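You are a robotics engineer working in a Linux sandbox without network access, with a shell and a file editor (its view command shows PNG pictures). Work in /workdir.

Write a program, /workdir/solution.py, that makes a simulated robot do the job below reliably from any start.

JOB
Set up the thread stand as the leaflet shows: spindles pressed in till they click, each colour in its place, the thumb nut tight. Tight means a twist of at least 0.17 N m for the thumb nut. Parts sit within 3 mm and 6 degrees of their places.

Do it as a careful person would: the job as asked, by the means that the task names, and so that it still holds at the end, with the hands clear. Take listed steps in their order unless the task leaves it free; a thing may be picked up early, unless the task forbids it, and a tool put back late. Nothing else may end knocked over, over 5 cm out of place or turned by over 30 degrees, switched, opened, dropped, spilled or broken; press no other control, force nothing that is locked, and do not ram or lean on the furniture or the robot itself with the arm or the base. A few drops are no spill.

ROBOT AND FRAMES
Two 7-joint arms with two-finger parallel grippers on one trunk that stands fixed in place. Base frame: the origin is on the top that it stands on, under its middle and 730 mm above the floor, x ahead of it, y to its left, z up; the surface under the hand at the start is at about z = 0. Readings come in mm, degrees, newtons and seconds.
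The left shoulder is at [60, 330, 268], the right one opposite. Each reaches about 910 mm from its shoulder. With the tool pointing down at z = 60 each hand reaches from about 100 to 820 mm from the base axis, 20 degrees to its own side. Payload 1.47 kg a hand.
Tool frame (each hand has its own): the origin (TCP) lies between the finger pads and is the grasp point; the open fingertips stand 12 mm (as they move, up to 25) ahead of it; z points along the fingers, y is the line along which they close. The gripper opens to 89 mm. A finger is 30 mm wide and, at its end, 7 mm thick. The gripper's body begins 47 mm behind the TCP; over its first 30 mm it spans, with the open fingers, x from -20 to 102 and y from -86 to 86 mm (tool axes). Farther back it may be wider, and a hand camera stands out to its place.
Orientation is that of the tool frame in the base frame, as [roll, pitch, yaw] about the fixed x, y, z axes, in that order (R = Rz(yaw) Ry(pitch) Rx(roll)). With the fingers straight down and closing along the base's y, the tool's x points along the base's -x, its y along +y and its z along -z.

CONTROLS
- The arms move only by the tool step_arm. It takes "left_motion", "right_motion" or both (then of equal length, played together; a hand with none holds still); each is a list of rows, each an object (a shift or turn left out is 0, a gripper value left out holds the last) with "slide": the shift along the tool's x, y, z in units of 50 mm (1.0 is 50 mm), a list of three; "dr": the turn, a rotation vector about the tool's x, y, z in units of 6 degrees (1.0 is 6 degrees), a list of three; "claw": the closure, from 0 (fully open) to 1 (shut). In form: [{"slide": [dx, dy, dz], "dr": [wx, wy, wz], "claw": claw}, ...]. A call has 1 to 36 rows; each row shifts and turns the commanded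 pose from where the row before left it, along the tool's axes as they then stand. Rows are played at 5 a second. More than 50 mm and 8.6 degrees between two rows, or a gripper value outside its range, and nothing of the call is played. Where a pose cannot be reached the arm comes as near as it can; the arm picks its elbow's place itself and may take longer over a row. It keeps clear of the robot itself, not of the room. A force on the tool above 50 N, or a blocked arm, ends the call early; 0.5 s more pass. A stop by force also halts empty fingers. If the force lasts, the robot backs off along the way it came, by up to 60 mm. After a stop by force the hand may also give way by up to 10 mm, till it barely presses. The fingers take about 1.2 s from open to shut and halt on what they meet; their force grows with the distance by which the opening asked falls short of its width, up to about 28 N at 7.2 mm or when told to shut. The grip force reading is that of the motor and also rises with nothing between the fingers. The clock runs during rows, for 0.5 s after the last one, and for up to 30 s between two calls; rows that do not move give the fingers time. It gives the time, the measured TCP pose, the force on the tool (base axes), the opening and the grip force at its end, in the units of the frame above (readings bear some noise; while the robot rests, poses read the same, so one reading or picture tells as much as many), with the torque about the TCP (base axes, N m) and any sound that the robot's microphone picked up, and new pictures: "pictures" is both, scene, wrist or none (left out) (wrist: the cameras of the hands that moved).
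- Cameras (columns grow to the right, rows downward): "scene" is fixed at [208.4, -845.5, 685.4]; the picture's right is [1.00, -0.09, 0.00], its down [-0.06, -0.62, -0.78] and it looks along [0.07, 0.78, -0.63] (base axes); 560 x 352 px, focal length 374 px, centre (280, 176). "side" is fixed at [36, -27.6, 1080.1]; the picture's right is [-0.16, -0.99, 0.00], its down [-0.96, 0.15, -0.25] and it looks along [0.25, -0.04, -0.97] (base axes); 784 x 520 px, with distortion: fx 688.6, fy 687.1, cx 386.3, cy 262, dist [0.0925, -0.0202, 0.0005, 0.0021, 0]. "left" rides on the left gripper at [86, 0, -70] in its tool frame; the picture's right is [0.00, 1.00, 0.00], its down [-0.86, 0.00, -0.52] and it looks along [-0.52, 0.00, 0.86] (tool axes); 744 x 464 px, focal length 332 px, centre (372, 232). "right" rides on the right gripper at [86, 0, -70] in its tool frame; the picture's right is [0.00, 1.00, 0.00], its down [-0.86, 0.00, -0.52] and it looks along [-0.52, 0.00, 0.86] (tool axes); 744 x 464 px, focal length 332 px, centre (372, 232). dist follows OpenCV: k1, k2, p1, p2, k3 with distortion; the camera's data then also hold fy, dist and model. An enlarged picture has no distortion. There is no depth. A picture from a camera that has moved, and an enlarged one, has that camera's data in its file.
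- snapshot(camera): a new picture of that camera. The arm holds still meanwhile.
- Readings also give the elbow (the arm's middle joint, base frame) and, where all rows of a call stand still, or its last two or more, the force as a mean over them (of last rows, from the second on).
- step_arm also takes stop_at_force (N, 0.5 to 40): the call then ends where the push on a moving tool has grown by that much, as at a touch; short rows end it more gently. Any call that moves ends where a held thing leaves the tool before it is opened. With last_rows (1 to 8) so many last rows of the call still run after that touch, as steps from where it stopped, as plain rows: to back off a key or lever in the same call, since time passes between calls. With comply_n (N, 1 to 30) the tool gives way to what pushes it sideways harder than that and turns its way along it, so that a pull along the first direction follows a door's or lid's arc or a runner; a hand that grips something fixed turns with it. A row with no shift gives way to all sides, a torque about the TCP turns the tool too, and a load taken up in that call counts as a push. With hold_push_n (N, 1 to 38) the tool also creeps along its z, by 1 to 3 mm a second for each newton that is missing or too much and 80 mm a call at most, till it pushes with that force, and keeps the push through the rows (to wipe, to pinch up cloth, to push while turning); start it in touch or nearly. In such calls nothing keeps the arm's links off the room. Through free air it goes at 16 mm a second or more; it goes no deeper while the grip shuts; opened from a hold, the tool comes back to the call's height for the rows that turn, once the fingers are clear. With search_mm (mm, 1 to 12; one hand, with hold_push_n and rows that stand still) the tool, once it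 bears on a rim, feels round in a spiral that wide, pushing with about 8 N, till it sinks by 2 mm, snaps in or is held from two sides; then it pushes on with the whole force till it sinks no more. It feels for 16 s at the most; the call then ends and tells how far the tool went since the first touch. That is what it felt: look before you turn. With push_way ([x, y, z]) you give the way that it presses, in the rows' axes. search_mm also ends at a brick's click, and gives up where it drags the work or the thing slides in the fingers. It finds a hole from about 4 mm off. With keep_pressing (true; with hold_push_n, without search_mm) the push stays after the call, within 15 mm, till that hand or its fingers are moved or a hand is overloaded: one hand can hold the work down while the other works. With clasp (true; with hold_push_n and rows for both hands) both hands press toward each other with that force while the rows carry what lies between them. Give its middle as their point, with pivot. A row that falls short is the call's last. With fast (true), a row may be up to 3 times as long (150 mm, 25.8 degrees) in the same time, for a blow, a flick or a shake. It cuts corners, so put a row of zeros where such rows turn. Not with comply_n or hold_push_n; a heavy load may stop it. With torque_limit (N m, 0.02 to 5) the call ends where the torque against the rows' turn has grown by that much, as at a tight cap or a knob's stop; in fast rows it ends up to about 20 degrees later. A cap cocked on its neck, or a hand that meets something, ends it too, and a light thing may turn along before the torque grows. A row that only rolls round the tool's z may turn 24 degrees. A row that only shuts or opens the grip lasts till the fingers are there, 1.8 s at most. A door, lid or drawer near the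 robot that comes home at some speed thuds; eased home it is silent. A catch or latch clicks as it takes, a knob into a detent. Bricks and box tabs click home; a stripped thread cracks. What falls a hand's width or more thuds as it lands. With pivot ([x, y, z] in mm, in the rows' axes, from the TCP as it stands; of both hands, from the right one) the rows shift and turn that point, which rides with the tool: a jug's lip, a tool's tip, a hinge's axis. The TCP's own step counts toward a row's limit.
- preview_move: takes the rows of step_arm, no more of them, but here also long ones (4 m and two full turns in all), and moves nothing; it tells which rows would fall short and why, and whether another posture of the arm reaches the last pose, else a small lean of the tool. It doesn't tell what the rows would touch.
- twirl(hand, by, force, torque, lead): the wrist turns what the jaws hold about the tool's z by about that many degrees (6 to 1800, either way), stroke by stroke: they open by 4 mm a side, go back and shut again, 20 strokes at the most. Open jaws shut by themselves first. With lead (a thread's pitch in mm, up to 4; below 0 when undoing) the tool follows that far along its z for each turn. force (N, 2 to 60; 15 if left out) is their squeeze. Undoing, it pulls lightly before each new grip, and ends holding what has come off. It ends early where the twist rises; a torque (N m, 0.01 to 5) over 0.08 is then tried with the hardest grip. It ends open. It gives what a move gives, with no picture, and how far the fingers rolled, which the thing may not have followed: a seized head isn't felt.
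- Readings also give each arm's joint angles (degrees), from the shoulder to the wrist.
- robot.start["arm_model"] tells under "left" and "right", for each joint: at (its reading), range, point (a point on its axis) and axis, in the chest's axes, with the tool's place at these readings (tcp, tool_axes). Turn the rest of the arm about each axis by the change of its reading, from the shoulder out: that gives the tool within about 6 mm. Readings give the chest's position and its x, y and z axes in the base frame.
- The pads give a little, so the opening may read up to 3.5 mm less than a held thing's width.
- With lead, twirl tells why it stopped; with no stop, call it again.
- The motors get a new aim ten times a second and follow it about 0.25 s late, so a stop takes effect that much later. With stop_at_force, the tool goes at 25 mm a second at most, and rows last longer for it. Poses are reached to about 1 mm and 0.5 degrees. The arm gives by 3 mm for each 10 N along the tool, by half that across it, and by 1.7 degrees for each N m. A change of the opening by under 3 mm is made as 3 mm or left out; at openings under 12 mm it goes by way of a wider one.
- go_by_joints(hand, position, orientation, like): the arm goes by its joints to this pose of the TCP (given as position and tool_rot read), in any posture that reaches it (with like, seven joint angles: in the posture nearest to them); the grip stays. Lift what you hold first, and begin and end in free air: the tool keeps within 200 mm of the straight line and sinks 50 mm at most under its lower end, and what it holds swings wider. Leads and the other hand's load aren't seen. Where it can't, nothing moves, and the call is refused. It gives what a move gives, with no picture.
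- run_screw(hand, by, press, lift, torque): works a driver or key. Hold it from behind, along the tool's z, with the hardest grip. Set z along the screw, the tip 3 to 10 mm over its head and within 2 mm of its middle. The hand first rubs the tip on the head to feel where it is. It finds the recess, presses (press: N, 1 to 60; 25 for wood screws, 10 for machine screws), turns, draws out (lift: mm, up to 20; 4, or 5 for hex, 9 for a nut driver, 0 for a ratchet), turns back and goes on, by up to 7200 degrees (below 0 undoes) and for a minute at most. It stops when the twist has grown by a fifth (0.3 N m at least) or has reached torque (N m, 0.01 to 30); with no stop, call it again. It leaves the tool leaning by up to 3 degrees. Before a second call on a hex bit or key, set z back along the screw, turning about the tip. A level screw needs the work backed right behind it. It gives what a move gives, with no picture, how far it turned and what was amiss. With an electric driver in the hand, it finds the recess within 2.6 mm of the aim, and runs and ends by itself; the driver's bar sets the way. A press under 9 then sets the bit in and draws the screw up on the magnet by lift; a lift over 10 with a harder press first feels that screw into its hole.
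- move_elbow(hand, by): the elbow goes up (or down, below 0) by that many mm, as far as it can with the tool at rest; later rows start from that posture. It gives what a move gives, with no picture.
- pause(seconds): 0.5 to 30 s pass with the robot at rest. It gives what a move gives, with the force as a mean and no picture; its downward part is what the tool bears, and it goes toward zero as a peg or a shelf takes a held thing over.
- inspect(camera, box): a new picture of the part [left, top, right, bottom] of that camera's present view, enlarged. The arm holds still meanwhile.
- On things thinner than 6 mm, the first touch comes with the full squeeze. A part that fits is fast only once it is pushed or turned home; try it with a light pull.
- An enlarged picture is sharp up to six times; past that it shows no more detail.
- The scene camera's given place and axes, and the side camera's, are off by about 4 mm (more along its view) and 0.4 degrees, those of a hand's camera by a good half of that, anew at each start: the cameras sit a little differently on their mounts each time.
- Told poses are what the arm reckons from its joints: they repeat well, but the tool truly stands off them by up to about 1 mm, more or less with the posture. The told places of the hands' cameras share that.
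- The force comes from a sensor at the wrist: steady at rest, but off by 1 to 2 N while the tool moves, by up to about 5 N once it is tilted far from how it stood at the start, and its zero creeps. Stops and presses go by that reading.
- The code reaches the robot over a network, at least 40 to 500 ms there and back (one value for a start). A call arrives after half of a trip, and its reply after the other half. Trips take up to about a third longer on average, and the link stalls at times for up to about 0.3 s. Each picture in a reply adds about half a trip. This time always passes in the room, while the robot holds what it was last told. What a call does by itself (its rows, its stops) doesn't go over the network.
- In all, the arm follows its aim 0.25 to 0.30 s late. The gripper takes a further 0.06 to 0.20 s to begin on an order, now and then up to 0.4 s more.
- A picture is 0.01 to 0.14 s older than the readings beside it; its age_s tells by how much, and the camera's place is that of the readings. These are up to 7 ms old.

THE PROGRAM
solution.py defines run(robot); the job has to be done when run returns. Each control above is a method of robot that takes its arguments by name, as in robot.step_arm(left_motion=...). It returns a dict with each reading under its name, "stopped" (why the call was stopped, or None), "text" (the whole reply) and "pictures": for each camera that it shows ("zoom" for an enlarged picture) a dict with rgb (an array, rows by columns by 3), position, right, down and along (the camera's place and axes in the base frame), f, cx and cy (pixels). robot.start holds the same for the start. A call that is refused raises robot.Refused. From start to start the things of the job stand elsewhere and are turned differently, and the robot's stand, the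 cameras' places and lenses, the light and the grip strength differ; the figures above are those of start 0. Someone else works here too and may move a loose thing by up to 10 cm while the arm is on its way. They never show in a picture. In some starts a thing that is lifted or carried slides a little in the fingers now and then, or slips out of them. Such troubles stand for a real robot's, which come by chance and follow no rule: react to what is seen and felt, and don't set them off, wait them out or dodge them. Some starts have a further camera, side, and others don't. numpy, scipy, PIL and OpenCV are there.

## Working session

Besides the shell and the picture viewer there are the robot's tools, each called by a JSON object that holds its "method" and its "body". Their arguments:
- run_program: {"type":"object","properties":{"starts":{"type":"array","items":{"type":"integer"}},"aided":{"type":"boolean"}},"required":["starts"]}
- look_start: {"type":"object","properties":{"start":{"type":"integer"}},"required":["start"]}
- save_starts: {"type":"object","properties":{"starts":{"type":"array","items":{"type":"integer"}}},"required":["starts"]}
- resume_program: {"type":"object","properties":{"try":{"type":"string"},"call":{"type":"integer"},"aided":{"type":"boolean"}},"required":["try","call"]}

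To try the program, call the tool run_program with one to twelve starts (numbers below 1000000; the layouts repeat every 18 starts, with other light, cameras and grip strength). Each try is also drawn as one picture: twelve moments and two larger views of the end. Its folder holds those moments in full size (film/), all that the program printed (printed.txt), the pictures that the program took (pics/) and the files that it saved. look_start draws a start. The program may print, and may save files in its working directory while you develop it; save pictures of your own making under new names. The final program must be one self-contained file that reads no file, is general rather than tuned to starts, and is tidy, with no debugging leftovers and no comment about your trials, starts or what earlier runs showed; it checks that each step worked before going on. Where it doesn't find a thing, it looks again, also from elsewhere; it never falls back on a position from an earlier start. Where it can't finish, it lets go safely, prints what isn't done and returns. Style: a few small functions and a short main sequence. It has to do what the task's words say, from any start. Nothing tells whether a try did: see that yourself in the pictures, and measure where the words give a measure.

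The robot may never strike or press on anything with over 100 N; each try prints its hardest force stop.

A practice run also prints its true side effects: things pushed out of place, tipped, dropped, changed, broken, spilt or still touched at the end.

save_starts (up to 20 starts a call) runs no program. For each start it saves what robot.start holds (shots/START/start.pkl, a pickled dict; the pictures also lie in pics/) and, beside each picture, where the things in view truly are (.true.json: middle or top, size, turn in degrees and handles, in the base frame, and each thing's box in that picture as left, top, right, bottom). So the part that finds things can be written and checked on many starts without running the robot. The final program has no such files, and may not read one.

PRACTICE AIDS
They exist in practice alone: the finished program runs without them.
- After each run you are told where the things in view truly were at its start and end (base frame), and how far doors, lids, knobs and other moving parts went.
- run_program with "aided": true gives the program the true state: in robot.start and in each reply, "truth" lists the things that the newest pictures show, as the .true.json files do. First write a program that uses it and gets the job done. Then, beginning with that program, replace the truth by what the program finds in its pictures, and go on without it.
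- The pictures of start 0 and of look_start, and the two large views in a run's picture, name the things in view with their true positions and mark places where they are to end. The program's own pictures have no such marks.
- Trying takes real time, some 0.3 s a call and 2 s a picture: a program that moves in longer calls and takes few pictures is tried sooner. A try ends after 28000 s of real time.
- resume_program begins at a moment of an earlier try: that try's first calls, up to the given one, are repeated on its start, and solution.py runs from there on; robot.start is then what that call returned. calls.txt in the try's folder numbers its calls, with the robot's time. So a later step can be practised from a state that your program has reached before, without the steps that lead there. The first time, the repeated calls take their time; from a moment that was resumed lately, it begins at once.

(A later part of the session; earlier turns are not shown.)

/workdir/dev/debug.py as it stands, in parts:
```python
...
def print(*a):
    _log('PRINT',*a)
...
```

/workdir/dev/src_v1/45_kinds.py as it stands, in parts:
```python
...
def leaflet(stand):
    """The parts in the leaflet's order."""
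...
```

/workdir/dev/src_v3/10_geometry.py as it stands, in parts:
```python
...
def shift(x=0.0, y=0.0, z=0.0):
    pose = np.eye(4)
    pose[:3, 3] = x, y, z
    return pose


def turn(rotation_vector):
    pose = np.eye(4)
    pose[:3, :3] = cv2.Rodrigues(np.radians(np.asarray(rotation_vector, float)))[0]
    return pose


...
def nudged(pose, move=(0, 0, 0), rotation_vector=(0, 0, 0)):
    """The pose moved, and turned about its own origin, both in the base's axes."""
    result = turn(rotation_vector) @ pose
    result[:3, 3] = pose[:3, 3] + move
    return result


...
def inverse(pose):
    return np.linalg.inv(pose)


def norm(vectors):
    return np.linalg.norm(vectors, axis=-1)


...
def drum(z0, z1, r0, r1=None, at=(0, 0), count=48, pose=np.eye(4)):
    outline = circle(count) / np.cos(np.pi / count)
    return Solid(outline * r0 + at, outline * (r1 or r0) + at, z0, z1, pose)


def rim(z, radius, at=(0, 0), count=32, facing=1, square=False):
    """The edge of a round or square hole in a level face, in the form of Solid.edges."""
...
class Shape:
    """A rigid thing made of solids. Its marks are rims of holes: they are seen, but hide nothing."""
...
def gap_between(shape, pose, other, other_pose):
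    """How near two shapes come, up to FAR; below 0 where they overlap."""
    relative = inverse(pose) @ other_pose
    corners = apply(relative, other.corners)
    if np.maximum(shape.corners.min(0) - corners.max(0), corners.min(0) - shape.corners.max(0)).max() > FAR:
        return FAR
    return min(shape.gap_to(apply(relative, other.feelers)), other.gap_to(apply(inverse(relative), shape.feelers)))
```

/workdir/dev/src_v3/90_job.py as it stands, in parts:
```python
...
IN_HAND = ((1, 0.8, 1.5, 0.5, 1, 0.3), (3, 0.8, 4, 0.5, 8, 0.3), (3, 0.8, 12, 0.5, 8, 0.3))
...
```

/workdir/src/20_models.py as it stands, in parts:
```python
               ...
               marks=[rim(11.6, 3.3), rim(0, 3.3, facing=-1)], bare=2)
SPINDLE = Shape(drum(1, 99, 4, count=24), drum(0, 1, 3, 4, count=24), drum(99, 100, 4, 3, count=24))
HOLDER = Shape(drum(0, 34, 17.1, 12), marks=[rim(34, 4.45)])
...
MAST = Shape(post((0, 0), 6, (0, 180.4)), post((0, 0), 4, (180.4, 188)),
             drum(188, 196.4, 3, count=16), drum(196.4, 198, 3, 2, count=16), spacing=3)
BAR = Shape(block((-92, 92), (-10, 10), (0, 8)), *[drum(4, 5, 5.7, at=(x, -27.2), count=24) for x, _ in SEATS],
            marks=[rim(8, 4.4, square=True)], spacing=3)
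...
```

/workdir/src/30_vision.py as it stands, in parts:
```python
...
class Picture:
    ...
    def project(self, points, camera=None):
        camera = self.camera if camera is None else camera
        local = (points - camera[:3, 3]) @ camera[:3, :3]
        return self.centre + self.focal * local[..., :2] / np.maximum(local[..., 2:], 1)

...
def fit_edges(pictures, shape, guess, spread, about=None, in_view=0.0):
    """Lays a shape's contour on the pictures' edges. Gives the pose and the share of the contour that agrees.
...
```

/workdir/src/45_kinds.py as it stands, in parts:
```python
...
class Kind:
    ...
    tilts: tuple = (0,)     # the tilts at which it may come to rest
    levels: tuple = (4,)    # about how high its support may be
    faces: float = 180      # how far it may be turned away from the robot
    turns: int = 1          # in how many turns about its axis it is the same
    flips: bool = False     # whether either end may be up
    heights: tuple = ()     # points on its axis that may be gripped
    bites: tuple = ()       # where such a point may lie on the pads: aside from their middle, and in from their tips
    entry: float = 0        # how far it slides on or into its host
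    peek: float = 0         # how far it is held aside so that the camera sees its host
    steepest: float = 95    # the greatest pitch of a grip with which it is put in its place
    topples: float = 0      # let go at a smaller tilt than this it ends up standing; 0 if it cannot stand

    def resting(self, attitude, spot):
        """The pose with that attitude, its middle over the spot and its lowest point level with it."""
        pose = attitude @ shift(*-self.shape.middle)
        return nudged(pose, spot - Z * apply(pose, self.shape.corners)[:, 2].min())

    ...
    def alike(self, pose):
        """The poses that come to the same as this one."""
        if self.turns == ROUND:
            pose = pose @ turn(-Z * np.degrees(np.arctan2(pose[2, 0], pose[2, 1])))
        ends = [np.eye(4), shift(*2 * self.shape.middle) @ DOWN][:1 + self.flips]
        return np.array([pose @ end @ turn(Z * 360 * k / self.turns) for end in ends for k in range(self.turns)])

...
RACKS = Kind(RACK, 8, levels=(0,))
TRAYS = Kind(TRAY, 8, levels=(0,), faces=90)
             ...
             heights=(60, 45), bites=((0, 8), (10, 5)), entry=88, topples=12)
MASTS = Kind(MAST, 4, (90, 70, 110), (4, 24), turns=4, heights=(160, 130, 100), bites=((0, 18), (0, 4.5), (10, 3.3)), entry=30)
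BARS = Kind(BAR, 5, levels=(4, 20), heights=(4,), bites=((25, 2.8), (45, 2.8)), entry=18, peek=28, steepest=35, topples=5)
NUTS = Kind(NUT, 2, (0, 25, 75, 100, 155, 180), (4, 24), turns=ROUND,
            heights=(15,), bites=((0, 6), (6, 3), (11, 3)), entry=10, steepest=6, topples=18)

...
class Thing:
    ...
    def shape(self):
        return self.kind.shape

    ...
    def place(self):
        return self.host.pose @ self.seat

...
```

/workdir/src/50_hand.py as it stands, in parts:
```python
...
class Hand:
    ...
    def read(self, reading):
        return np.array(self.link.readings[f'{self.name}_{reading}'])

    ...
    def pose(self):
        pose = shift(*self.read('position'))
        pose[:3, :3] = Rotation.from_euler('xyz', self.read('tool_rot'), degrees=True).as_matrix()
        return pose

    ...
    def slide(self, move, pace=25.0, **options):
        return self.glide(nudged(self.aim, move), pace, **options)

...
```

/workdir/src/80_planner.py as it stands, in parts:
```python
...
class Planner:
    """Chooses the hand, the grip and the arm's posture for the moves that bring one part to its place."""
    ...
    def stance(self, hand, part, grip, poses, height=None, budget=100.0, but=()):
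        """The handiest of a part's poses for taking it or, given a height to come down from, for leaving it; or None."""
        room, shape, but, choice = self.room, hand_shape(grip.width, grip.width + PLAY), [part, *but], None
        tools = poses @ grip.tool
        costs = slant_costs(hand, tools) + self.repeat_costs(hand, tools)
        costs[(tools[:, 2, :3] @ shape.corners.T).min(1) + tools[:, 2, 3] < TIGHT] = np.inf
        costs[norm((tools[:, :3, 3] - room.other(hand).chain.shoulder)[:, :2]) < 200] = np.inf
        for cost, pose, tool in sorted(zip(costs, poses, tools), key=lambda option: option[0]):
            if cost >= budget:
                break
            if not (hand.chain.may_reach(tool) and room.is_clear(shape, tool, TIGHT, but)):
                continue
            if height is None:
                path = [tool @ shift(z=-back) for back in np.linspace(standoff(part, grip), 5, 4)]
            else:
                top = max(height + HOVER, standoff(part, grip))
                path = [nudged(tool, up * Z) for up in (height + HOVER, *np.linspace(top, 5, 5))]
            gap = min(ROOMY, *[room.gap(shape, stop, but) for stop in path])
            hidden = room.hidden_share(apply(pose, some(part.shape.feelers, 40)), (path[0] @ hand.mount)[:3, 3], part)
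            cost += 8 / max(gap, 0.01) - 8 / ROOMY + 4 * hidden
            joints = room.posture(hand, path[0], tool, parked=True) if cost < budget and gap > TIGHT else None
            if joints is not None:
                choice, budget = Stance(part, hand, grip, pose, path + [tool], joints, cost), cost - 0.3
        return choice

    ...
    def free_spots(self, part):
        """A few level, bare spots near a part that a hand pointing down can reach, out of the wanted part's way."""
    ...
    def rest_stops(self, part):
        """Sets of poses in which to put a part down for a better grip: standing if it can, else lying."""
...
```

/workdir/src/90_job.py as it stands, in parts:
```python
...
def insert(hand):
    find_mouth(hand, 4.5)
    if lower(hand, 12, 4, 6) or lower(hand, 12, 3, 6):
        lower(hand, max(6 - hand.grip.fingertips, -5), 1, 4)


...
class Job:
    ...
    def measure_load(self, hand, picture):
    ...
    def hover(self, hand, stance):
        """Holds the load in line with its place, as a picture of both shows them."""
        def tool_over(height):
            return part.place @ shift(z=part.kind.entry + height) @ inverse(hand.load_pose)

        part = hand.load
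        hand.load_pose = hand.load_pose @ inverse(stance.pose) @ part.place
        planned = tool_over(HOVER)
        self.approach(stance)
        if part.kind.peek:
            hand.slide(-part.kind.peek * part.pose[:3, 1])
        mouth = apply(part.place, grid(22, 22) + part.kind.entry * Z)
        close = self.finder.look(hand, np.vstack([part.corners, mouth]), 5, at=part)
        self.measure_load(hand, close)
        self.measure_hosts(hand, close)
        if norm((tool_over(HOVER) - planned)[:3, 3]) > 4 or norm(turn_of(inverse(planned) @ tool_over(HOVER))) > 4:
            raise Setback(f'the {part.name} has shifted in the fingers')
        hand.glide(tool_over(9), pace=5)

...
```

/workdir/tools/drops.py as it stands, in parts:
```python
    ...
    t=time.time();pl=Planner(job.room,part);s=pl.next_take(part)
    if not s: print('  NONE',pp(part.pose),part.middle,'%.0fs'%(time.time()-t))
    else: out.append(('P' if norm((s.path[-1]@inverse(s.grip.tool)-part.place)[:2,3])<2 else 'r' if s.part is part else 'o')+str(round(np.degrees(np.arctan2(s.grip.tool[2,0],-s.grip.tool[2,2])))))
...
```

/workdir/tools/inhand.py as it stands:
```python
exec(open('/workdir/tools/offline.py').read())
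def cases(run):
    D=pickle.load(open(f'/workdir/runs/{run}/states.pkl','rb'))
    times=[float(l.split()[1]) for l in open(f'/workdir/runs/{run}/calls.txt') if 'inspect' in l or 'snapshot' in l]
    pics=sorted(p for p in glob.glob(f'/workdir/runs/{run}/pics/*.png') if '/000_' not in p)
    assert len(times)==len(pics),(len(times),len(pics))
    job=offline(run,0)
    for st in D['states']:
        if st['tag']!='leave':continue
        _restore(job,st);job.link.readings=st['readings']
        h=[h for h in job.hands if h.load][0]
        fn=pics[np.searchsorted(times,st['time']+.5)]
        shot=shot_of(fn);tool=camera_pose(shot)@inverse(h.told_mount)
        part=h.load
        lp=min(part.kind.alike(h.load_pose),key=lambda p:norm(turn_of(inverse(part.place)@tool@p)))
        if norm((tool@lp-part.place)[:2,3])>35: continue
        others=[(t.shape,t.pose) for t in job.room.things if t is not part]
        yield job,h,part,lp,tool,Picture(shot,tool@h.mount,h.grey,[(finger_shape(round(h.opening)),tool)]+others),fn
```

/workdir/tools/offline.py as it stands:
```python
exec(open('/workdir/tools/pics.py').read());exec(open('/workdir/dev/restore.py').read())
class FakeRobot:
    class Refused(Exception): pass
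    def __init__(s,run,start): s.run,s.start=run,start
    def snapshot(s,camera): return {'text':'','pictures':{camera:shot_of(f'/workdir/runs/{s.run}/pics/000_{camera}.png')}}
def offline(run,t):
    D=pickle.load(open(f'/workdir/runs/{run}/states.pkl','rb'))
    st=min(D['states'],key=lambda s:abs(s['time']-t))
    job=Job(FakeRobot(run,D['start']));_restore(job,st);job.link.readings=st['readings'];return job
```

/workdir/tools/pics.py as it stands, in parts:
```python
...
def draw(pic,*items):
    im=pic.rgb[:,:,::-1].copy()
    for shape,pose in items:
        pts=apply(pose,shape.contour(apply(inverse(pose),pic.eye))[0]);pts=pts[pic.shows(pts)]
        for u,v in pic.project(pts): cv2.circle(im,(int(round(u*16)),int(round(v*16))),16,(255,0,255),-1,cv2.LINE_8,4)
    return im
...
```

```bash
cd /workdir && python3 - <<'E'
import sys
sys.path.insert(0,'/workdir/tools'); from ed import *
ed('20','drum(99, 100, 4, 3, count=24))','drum(99, 100, 4, 3, count=24), spacing=2)',
'drum(196.4, 198, 3, 2, count=16), spacing=3)','drum(196.4, 198, 3, 2, count=16),\n             marks=[rim(0, 6.05, count=80, square=True)], spacing=3)')
E
cat > /tmp/t.py <<'E'
exec(open('/workdir/tools/inhand.py').read())
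for run in sys.argv[1:]:
  out=[]
  try:
   for job,h,part,lp,tool,pic,fn in cases(run.split('/')[-1]):
    if not part.is_rod: continue
    h.load_pose=lp;job.measure_load(h,pic);d=inverse(lp)@h.load_pose
    ag=fit_edges([pic],part.shape,tool@h.load_pose,(.05,)*6)[1]
    out.append('%s %.1f/%.1f %.2f'%(part.name.split()[-1][:2],norm(d[:2,3]),d[2,3],ag))
  except Exception as e: out.append(repr(e))
  print(run,' | '.join(out),flush=True)
E
export OMP_NUM_THREADS=1 OPENBLAS_NUM_THREADS=1; (python3 /tmp/t.py runs/019_* > /tmp/o1 & python3 /tmp/t.py runs/015_* >/tmp/o2; wait); cat /tmp/o1 /tmp/o2
```

```text
runs/019_start0 sp 0.1/0.1 0.89 | sp 0.2/-0.1 0.85 | sp 0.3/-0.0 0.88 | ma 1.2/0.1 0.97 | ma 0.3/-0.0 0.95 | ma 0.2/0.0 0.95 | ma 0.2/-0.0 0.94 | ma 3.9/-0.0 0.98 | ma 0.2/-0.0 0.96 | ma 0.1/-0.0 0.96 | ma 0.7/-0.0 0.93 | ma 1.4/-0.1 0.93 | IndexError('list index out of range')
runs/019_start47 sp 0.4/0.1 0.83 | sp 0.4/-0.2 0.89 | sp 0.4/0.3 0.86 | ma 1.1/0.2 0.82
runs/019_start49 sp 0.5/0.3 0.87 | sp 0.6/-0.0 0.85 | sp 0.9/0.4 0.90 | ma 0.8/0.2 0.91
runs/019_start50 sp 0.2/-0.1 0.85 | sp 11.9/-21.0 0.92 | sp 12.3/-3.2 0.83 | sp 11.0/0.5 0.93 | sp 0.1/-0.2 1.00 | sp 0.2/-0.1 0.88 | ma 0.3/-0.2 0.90
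runs/019_start58 sp 0.7/-0.0 0.83 | sp 0.6/-0.2 0.82 | sp 0.4/-0.7 0.86 | ma 5.2/-0.3 0.75
runs/019_start61 sp 0.4/0.0 0.77 | sp 0.2/-0.0 0.78 | sp 6.3/-18.5 0.89 | sp 2.8/0.2 0.90 | ma 0.7/-1.5 0.83
runs/019_start63 sp 0.6/0.1 0.87 | sp 0.6/0.3 0.86 | sp 0.8/-0.3 0.82 | ma 0.6/-0.0 0.90
runs/019_start69 sp 0.4/-0.2 0.82 | sp 0.1/0.0 0.85 | sp 0.0/-0.1 0.84 | ma 0.2/-0.0 0.87
runs/019_start70 sp 0.2/-0.2 0.80 | sp 0.3/0.2 0.75 | sp 0.6/0.0 0.80 | ma 0.6/-0.4 0.88
runs/019_start71 sp 0.7/-0.3 0.83 | sp 0.9/-0.4 0.90 | sp 0.6/-0.0 0.92 | ma 0.7/-0.7 0.86
runs/019_start79 sp 0.3/0.2 0.83 | sp 0.2/-0.5 0.79 | sp 0.4/-0.3 0.85 | ma 0.8/-0.1 0.80
runs/019_start81 sp 0.2/0.1 0.88 | sp 0.4/-0.2 0.85 | sp 0.2/-0.1 0.80 | ma 0.8/-0.1 0.86
runs/015_start36 sp 0.1/-0.2 0.84 | sp 0.5/0.4 0.83 | sp 0.3/0.2 0.82 | ma 1.2/0.2 0.88
runs/015_start37 sp 0.4/0.0 0.77 | sp 0.4/-0.3 0.85 | sp 0.4/-0.1 0.86 | ma 1.4/-0.4 0.85
runs/015_start40 sp 0.3/0.9 0.82 | sp 0.3/0.7 0.86 | sp 0.4/0.9 0.89 | ma 0.7/0.9 0.93
runs/015_start41 sp 0.2/0.2 0.89 | sp 0.4/0.2 0.91 | sp 0.4/0.5 0.89 | ma 1.3/0.4 0.93
runs/015_start42 sp 0.1/0.0 0.87 | sp 0.4/0.5 0.88 | sp 0.2/0.0 0.87 | ma 0.7/0.3 0.87
runs/015_start43 
runs/015_start45 
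runs/015_start46 sp 0.2/0.2 0.77 | sp 0.1/0.0 0.84 | sp 0.1/0.4 0.82 | ma 0.7/0.3 0.83
runs/015_start48 sp 0.7/0.2 0.73 | sp 0.5/0.1 0.73 | sp 0.7/0.2 0.78 | ma 0.8/0.3 0.85
runs/015_start51 FileNotFoundError(2, 'No such file or directory')
runs/015_start52 sp 0.3/-0.1 0.89 | sp 0.2/-0.1 0.89 | sp 0.4/-0.3 0.90 | ma 0.5/-0.1 0.85
runs/015_start53 sp 0.3/0.4 0.89 | sp 0.3/0.3 0.94 | sp 0.3/0.3 0.89 | ma 0.6/-0.0 0.86
```

```bash
cd /workdir && cat > /tmp/t.py <<'E'
exec(open('/workdir/tools/inhand.py').read())
ims=[]
for run in ('019_start58','019_start47'):
   for job,h,part,lp,tool,pic,fn in cases(run):
    if part.kind is not MASTS: continue
    fits = [fit_edges([pic], MAST, tool @ lp, spread, tool @ shift(z=15)) for spread in IN_HAND]
    print([(pp(p),round(a,2)) for p,a in fits])
    c=pic.project((tool@lp)[:3,3]).astype(int);y0=max(c[1]-50,0)
    for im in (pic.rgb[:,:,::-1],draw(pic,(MAST,fits[0][0])),draw(pic,(MAST,fits[1][0]))): ims.append(cv2.resize(im[y0:y0+130,c[0]-50:c[0]+50],None,fx=2.2,fy=2.2))
cv2.imwrite('/tmp/a.png',np.hstack(ims))
E
python3 /tmp/t.py
```

```text
[('[238.1   3.4  65. ] t2.1 y-117', np.float64(0.75)), ('[238.    3.5  64.3] t2.4 y-117', np.float64(0.78)), ('[238.    3.5  64.3] t2.4 y-117', np.float64(0.77))]
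[('[281.  -98.8  66.6] t0.2 y141', np.float64(0.82)), ('[ 283.8 -101.1   65.7] t1.6 y141', np.float64(0.83)), ('[281.  -98.8  66.4] t0.2 y141', np.float64(0.84))]
```

View /tmp/a.png

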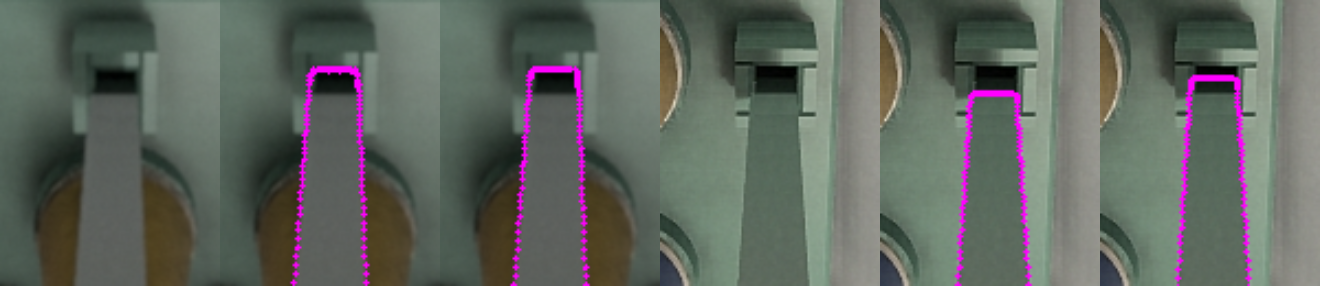

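```bash
cd /workdir && python3 - <<'E'
import sys
sys.path.insert(0,'/workdir/tools'); from ed import *
ed('45',"    peek: float = 0         # how far it is held aside so that the camera sees its host","    peek: tuple = ()        # where it is held beside its place, so that the camera can tell it from its host",
"bites=((0, 18), (0, 4.5), (10, 3.3)), entry=30)","bites=((0, 18), (0, 4.5), (10, 3.3)),\n             entry=30, peek=(18, 18))",
"entry=18, peek=28, steepest=35","\n            entry=18, peek=(0, -28), steepest=35")
ed('90',"hand.slide(-part.kind.peek * part.pose[:3, 1])","hand.slide(part.place[:3, :2] @ part.kind.peek)")
E
sed -i 's/ *$//' src/*.py
export OMP_NUM_THREADS=1 OPENBLAS_NUM_THREADS=1
(python3 tools/drops.py 019_start0 mast 90 25; python3 tools/drops.py 019_start47 mast 90 25;python3 tools/drops.py 019_start47 "thumb nut" 75 15 ) > /tmp/o1 & (python3 tools/drops.py 019_start49 "left spindle" 90 25 ; python3 tools/drops.py 019_start58 "middle spindle" 90 25; python3 tools/drops.py 019_start58 "thumb nut" 180 10) >/tmp/o2; wait; cat /tmp/o1 /tmp/o2
```

```text
  NONE [452.6  13.    6. ] t90.0 y-79 [355.5  -6.4   6. ] 1s
019_start0 mast P75 P75 r-90 P75 P75 P75 P75 P75 r-90 P75 P45 P75 P75 P75 P75 P75 r-90 P75 P75 P75 P75 P75 P75 P75
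  NONE [262.7 106.6   6. ] t90.0 y82 [360.9  93.7   6. ] 1s
019_start47 mast P75 P75 P75 P75 P75 r-90 P75 P75 r-90 P75 P75 P75 r-90 P75 P75 P75 P75 P75 P75 r90 P60 P75 P75 P75
  NONE [259.4 -87.5  28.1] t75.0 y152 [264.2 -78.5  30.9] 12s
  NONE [279.1 -73.1  28.1] t75.0 y-126 [270.8 -67.2  30.9] 11s
  NONE [466.6 105.5   8.1] t75.0 y-7 [465.4  95.4  10.9] 2s
019_start47 thumb nut r-60 r75 r-60 r75 r-45 r75 r75 r75 r-60 r75 r-90 r75
  NONE [459.9  77.5   4. ] t90.0 y-107 [412.1  92.2   4. ] 2s
  NONE [521.7  68.1   4. ] t90.0 y59 [564.5  42.2   4. ] 1s
  NONE [488.7 107.7   4. ] t90.0 y-2 [486.8  57.8   4. ] 2s
  NONE [471.3  75.6   4. ] t90.0 y41 [503.8  37.6   4. ] 1s
  NONE [245.2 281.6  12. ] t90.0 y-31 [219.4 238.8  12. ] 11s
019_start49 left spindle P90 P75 P90 P90 P90 P90 P90 P90 P75 P90 P90 P90 P90 P90 P90 P90 P90 P90 P75 P60
  NONE [210.7 252.7  12. ] t90.0 y-98 [161.1 259.3  12. ] 7s
  NONE [ 26.3 154.5   4. ] t90.0 y111 [ 72.9 172.6   4. ] 9s
  NONE [205.9 237.3  12. ] t90.0 y-177 [203.6 287.2  12. ] 8s
  NONE [221.8 327.1  12. ] t90.0 y-31 [196.1 284.3  12. ] 5s
  NONE [ 42.9 136.2   4. ] t90.0 y171 [ 50.3 185.6   4. ] 3s
  NONE [164.3 290.4  12. ] t90.0 y14 [176.8 242.   12. ] 6s
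  NONE [189.8 225.1  12. ] t90.0 y-153 [167.3 269.7  12. ] 6s
019_start58 middle spindle P75 P90 P90 P-60 P90 P90 o0 P-60 P90 P90 P90 P90 P75 P75 P90 P90 P90 P75
  NONE [383.9 250.8  29.1] t180.0 y-23 [383.9 250.8  18.6] 5s
  NONE [300.4  34.5  21.1] t180.0 y-97 [300.4  34.5  10.6] 4s
  NONE [316.9 -28.5  21.1] t180.0 y-138 [316.9 -28.5  10.6] 4s
  NONE [369.2 204.3  29.1] t180.0 y141 [369.2 204.3  18.5] 6s
  NONE [391.3 306.9  29.1] t180.0 y-60 [391.3 306.9  18.6] 5s
  NONE [223.1 167.8  21.1] t180.0 y121 [223.1 167.8  10.6] 2s
  NONE [270.5  78.4  41.1] t180.0 y19 [270.5  78.4  30.6] 8s
  NONE [194.8 193.4  29.1] t180.0 y108 [194.8 193.4  18.6] 4s
  NONE [381.4 223.5  29.1] t180.0 y38 [381.4 223.5  18.6] 6s
  NONE [324.  195.7  29.1] t180.0 y180 [324.  195.7  18.6] 6s
019_start58 thumb nut 
```

```bash
cd /workdir && python3 - <<'E'
import sys
sys.path.insert(0,'/workdir/tools'); from ed import *
ed('45',"heights=(15,), bites=((0, 6), (6, 3), (11, 3))","heights=(15, 3), bites=((0, 6), (0, 3), (6, 3), (11, 3))")
s=open('tools/drops.py').read()
s=s.replace("'%.0fs'%(time.time()-t))","'%.0fs'%(time.time()-t),[(o.name,round(g)) for o in job.room.things if o is not part for g in [gap_between(part.shape,nudged(part.pose,0*Z),Shape(*o.shape.solids[1:]) if o.kind in (RACKS,TRAYS) and spot[2]>0 else o.shape,o.pose)] if g<25])")
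open('tools/drops.py','w').write(s)
E
export OMP_NUM_THREADS=1 OPENBLAS_NUM_THREADS=1
(python3 tools/drops.py 019_start58 "thumb nut" 180 10; python3 tools/drops.py 019_start47 "thumb nut" 90 15;python3 tools/drops.py 019_start47 "left cone holder" 180 8;python3 tools/drops.py 019_start47 "red bobbin" 90 10 ) > /tmp/o1 & (python3 tools/drops.py 019_start49 "left spindle" 90 25 ; python3 tools/drops.py 019_start58 "middle spindle" 90 25; python3 tools/drops.py 019_start58 "guide bar" 0 15;  ) >/tmp/o2; wait; cat /tmp/o1 /tmp/o2
```

```text
  NONE [223.1 167.8  21.1] t180.0 y121 [223.1 167.8  10.6] 11s [('stand', 2), ('rack', 5)]
019_start58 thumb nut r-135 r150 r-135 r-135 r-135 r150 r-135 r-135 r-135
  NONE [259.2 -87.8  31.3] t90.0 y152 [264.2 -78.5  31.3] 17s [('stand', 1), ('middle cone holder', 17), ('yellow cone', 12), ('blue cone', 23), ('mast', 9)]
  NONE [279.4 -73.3  31.3] t90.0 y-126 [270.8 -67.2  31.3] 18s [('stand', 1), ('middle spindle', 12), ('middle cone holder', 11), ('right cone holder', 20), ('yellow cone', 4), ('blue cone', 15), ('mast', 11)]
  NONE [466.7 105.8  11.3] t90.0 y-7 [465.4  95.4  11.3] 3s [('leaflet', 4), ('rack', 8)]
019_start47 thumb nut r75 r75 r75 r75 r-30 r75 r90 r90 r75 r75 r-90 r90
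  NONE [520.7 211.9  34. ] t180.0 y-23 [520.7 211.9  17. ] 14s []
  NONE [437.5 -12.3  34. ] t180.0 y-97 [437.5 -12.3  17. ] 13s []
  NONE [ 456.5 -139.    34. ] t180.0 y-138 [ 456.5 -139.    17. ] 4s [('leaflet', 8), ('stand', 18)]
  NONE [412.7  81.1  34. ] t180.0 y-171 [412.7  81.1  17. ] 11s [('rack', 6), ('thumb nut', 20)]
  NONE [507.1 137.8  34. ] t180.0 y141 [507.1 137.8  17. ] 6s [('leaflet', 2)]
  NONE [528.2 266.2  34. ] t180.0 y-60 [528.2 266.2  17. ] 15s []
  NONE [409.6 -22.2  34. ] t180.0 y19 [409.6 -22.2  17. ] 13s [('stand', 21)]
019_start47 left cone holder r150
  NONE [ 309.9 -116.6   30.5] t90.0 y152 [ 312.7 -111.5   30.5] 52s [('stand', 2)]
019_start47 red bobbin r90 r75 r90 r75 r75 P-45 r-60 r75 P-45
  NONE [459.9  77.5   4. ] t90.0 y-107 [412.1  92.2   4. ] 2s [('leaflet', 4), ('stand', 3), ('red bobbin', 18), ('thumb nut', 15)]
  NONE [521.7  68.1   4. ] t90.0 y59 [564.5  42.2   4. ] 1s []
  NONE [488.7 107.7   4. ] t90.0 y-2 [486.8  57.8   4. ] 1s [('leaflet', 9)]
  NONE [471.3  75.6   4. ] t90.0 y41 [503.8  37.6   4. ] 1s [('leaflet', 3), ('stand', 25)]
  NONE [245.2 281.6  12. ] t90.0 y-31 [219.4 238.8  12. ] 10s [('left cone holder', 13)]
019_start49 left spindle P90 P75 P90 P90 P90 P90 P90 P90 P75 P90 P90 P90 P90 P90 P90 P90 P90 P90 P75 P60
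  NONE [210.7 252.7  12. ] t90.0 y-98 [161.1 259.3  12. ] 6s []
  NONE [ 26.3 154.5   4. ] t90.0 y111 [ 72.9 172.6   4. ] 8s []
  NONE [205.9 237.3  12. ] t90.0 y-177 [203.6 287.2  12. ] 8s [('right cone holder', 18)]
  NONE [221.8 327.1  12. ] t90.0 y-31 [196.1 284.3  12. ] 5s []
  NONE [ 42.9 136.2   4. ] t90.0 y171 [ 50.3 185.6   4. ] 3s []
  NONE [164.3 290.4  12. ] t90.0 y14 [176.8 242.   12. ] 6s []
  NONE [189.8 225.1  12. ] t90.0 y-153 [167.3 269.7  12. ] 6s [('right cone holder', 19)]
019_start58 middle spindle P75 P90 P90 P-60 P90 P90 o0 P-60 P90 P90 P90 P90 P75 P75 P90 P90 P90 P75
019_start58 guide bar P0 P0 P0 P0 P0 P0 P0 P0 P0 P0 P0 P0 P0 P0 P0
```

```bash
cd /workdir && cat > /tmp/t.py <<'E'
import sys;sys.argv=['','019_start47','left cone holder','180','0']
exec(open('/workdir/tools/drops.py').read())
part.pose=part.kind.resting(turn(180*X),np.array([520,212,0.]))
pl=Planner(job.room,part);print(job.room.limits,pl.free_spots(part),pp(job.leaflet.pose),pp(job.boards[0].pose))
G=list(pl.rest_stops(part));print([len(g) for g in G])
for g in part.kind.grips:
    if g.pitch>100:
        h=job.hands[0]
        a=pl.stance(h,part,g,part.kind.alike(part.pose));b=pl.stance(h,part,g,G[-1],24)
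        print(round(np.degrees(np.arctan2(g.tool[2,0],-g.tool[2,2]))),inverse(g.tool)[:3,3],g.width,a and round(a.cost,1),b and round(b.cost,1))
E
python3 /tmp/t.py; sed -i 's/\[:, :2\]) < 200\] = np.inf/[:, :2]) < 130] = np.inf/' src/80_planner.py; (python3 tools/drops.py 019_start49 "left spindle" 90 25 & python3 tools/drops.py 019_start58 "middle spindle" 90 25; wait)
```

```text
019_start47 left cone holder 
[675.5 500.8] [array([510., 210.,   0.]), array([510., 300.,   0.]), array([390., 180.,   8.]), array([450., 360.,   0.])] [480.5 -89.8   0. ] t0.0 y-0 [333.8 215.1   0. ] t0.0 y-6
[144, 96]
-120 [22.5 -0.   3.6] 32 None 0.8
-120 [29.5 -0.   3.8] 29 None 0.8
-120 [15.5 -0.   3.4] 34 None None
-120 [32.5 -0.   6.9] 28 None 0.8
-120 [12.5 -0.   6.4] 34 None None
-120 [14.7 -0.   7.9] 34 None 0.8
-120 [21.7 -0.   8.1] 32 None 0.8
-120 [ 7.7 -0.   7.9] 34 4.1 None
-120 [24.7 -0.  11.2] 31 None 0.8
-120 [ 4.7 -0.  10.9] 34 4.5 None
-135 [18.4 -0.  -1.9] 33 None 1.3
-135 [25.4 -0.  -1.7] 30 None 1.3
-135 [11.4 -0.  -1.9] 34 None None
-135 [28.4 -0.   1.4] 29 None 1.3
-135 [ 8.4 -0.   1.1] 34 2.0 None
-135 [12.  -0.   4.4] 34 None 1.3
-135 [19.  -0.   4.6] 32 None 1.3
-135 [ 5.  -0.   4.4] 34 1.5 None
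-135 [22.  -0.   7.6] 31 None 1.3
-135 [ 2.  -0.   7.4] 34 1.4 None
150 [-13.   -0.   -6.1] 34 None None
150 [-6.  -0.  -6.1] 34 None None
150 [-20.   -0.   -5.9] 31 None 1.7
150 [-3.  -0.  -3.1] 34 1.2 None
150 [-23.   -0.   -2.7] 29 None 1.8
150 [-8.5 -0.   1.7] 34 1.1 None
150 [-1.5 -0.   1.7] 34 1.1 None
150 [-15.5  -0.    1.7] 34 None 1.8
150 [ 1.5 -0.   4.7] 34 1.1 None
150 [-18.5  -0.    4.9] 32 None 1.8
  NONE [459.9  77.5   4. ] t90.0 y-107 [412.1  92.2   4. ] 2s [('leaflet', 4), ('stand', 3), ('red bobbin', 18), ('thumb nut', 15)]
  NONE [521.7  68.1   4. ] t90.0 y59 [564.5  42.2   4. ] 1s []
  NONE [488.7 107.7   4. ] t90.0 y-2 [486.8  57.8   4. ] 1s [('leaflet', 9)]
  NONE [471.3  75.6   4. ] t90.0 y41 [503.8  37.6   4. ] 1s [('leaflet', 3), ('stand', 25)]
019_start49 left spindle P90 P75 P90 P90 P90 P90 P90 P90 P75 P90 P90 P90 P90 P90 P90 P90 P90 P90 P90 P75 P60
  NONE [ 26.3 154.5   4. ] t90.0 y111 [ 72.9 172.6   4. ] 26s []
019_start58 middle spindle P90 P90 P90 P-60 P90 P90 P90 r-90 P-60 P90 P90 P90 P90 P90 P75 P75 P90 P90 P90 P90 P90 P90 P90 P75
```

```bash
cd /workdir && ls && wc -l src/*.py && cat build.sh
```

```text
build.sh
dev
exp.txt
log.txt
pics
runs
shots
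solution.py
src
start0
tools
view
  222 src/10_geometry.py
   43 src/20_models.py
  231 src/30_vision.py
  101 src/40_robot.py
  179 src/45_kinds.py
   20 src/47_search.py
  181 src/50_hand.py
  155 src/60_room.py
  152 src/70_finder.py
  134 src/80_planner.py
  293 src/90_job.py
 1711 total
#!/bin/sh
# ./build.sh [extra files]: no argument = final build
cd /workdir && cat src/*.py "$@" > solution.py && python -c "import solution" && wc -l solution.py
```

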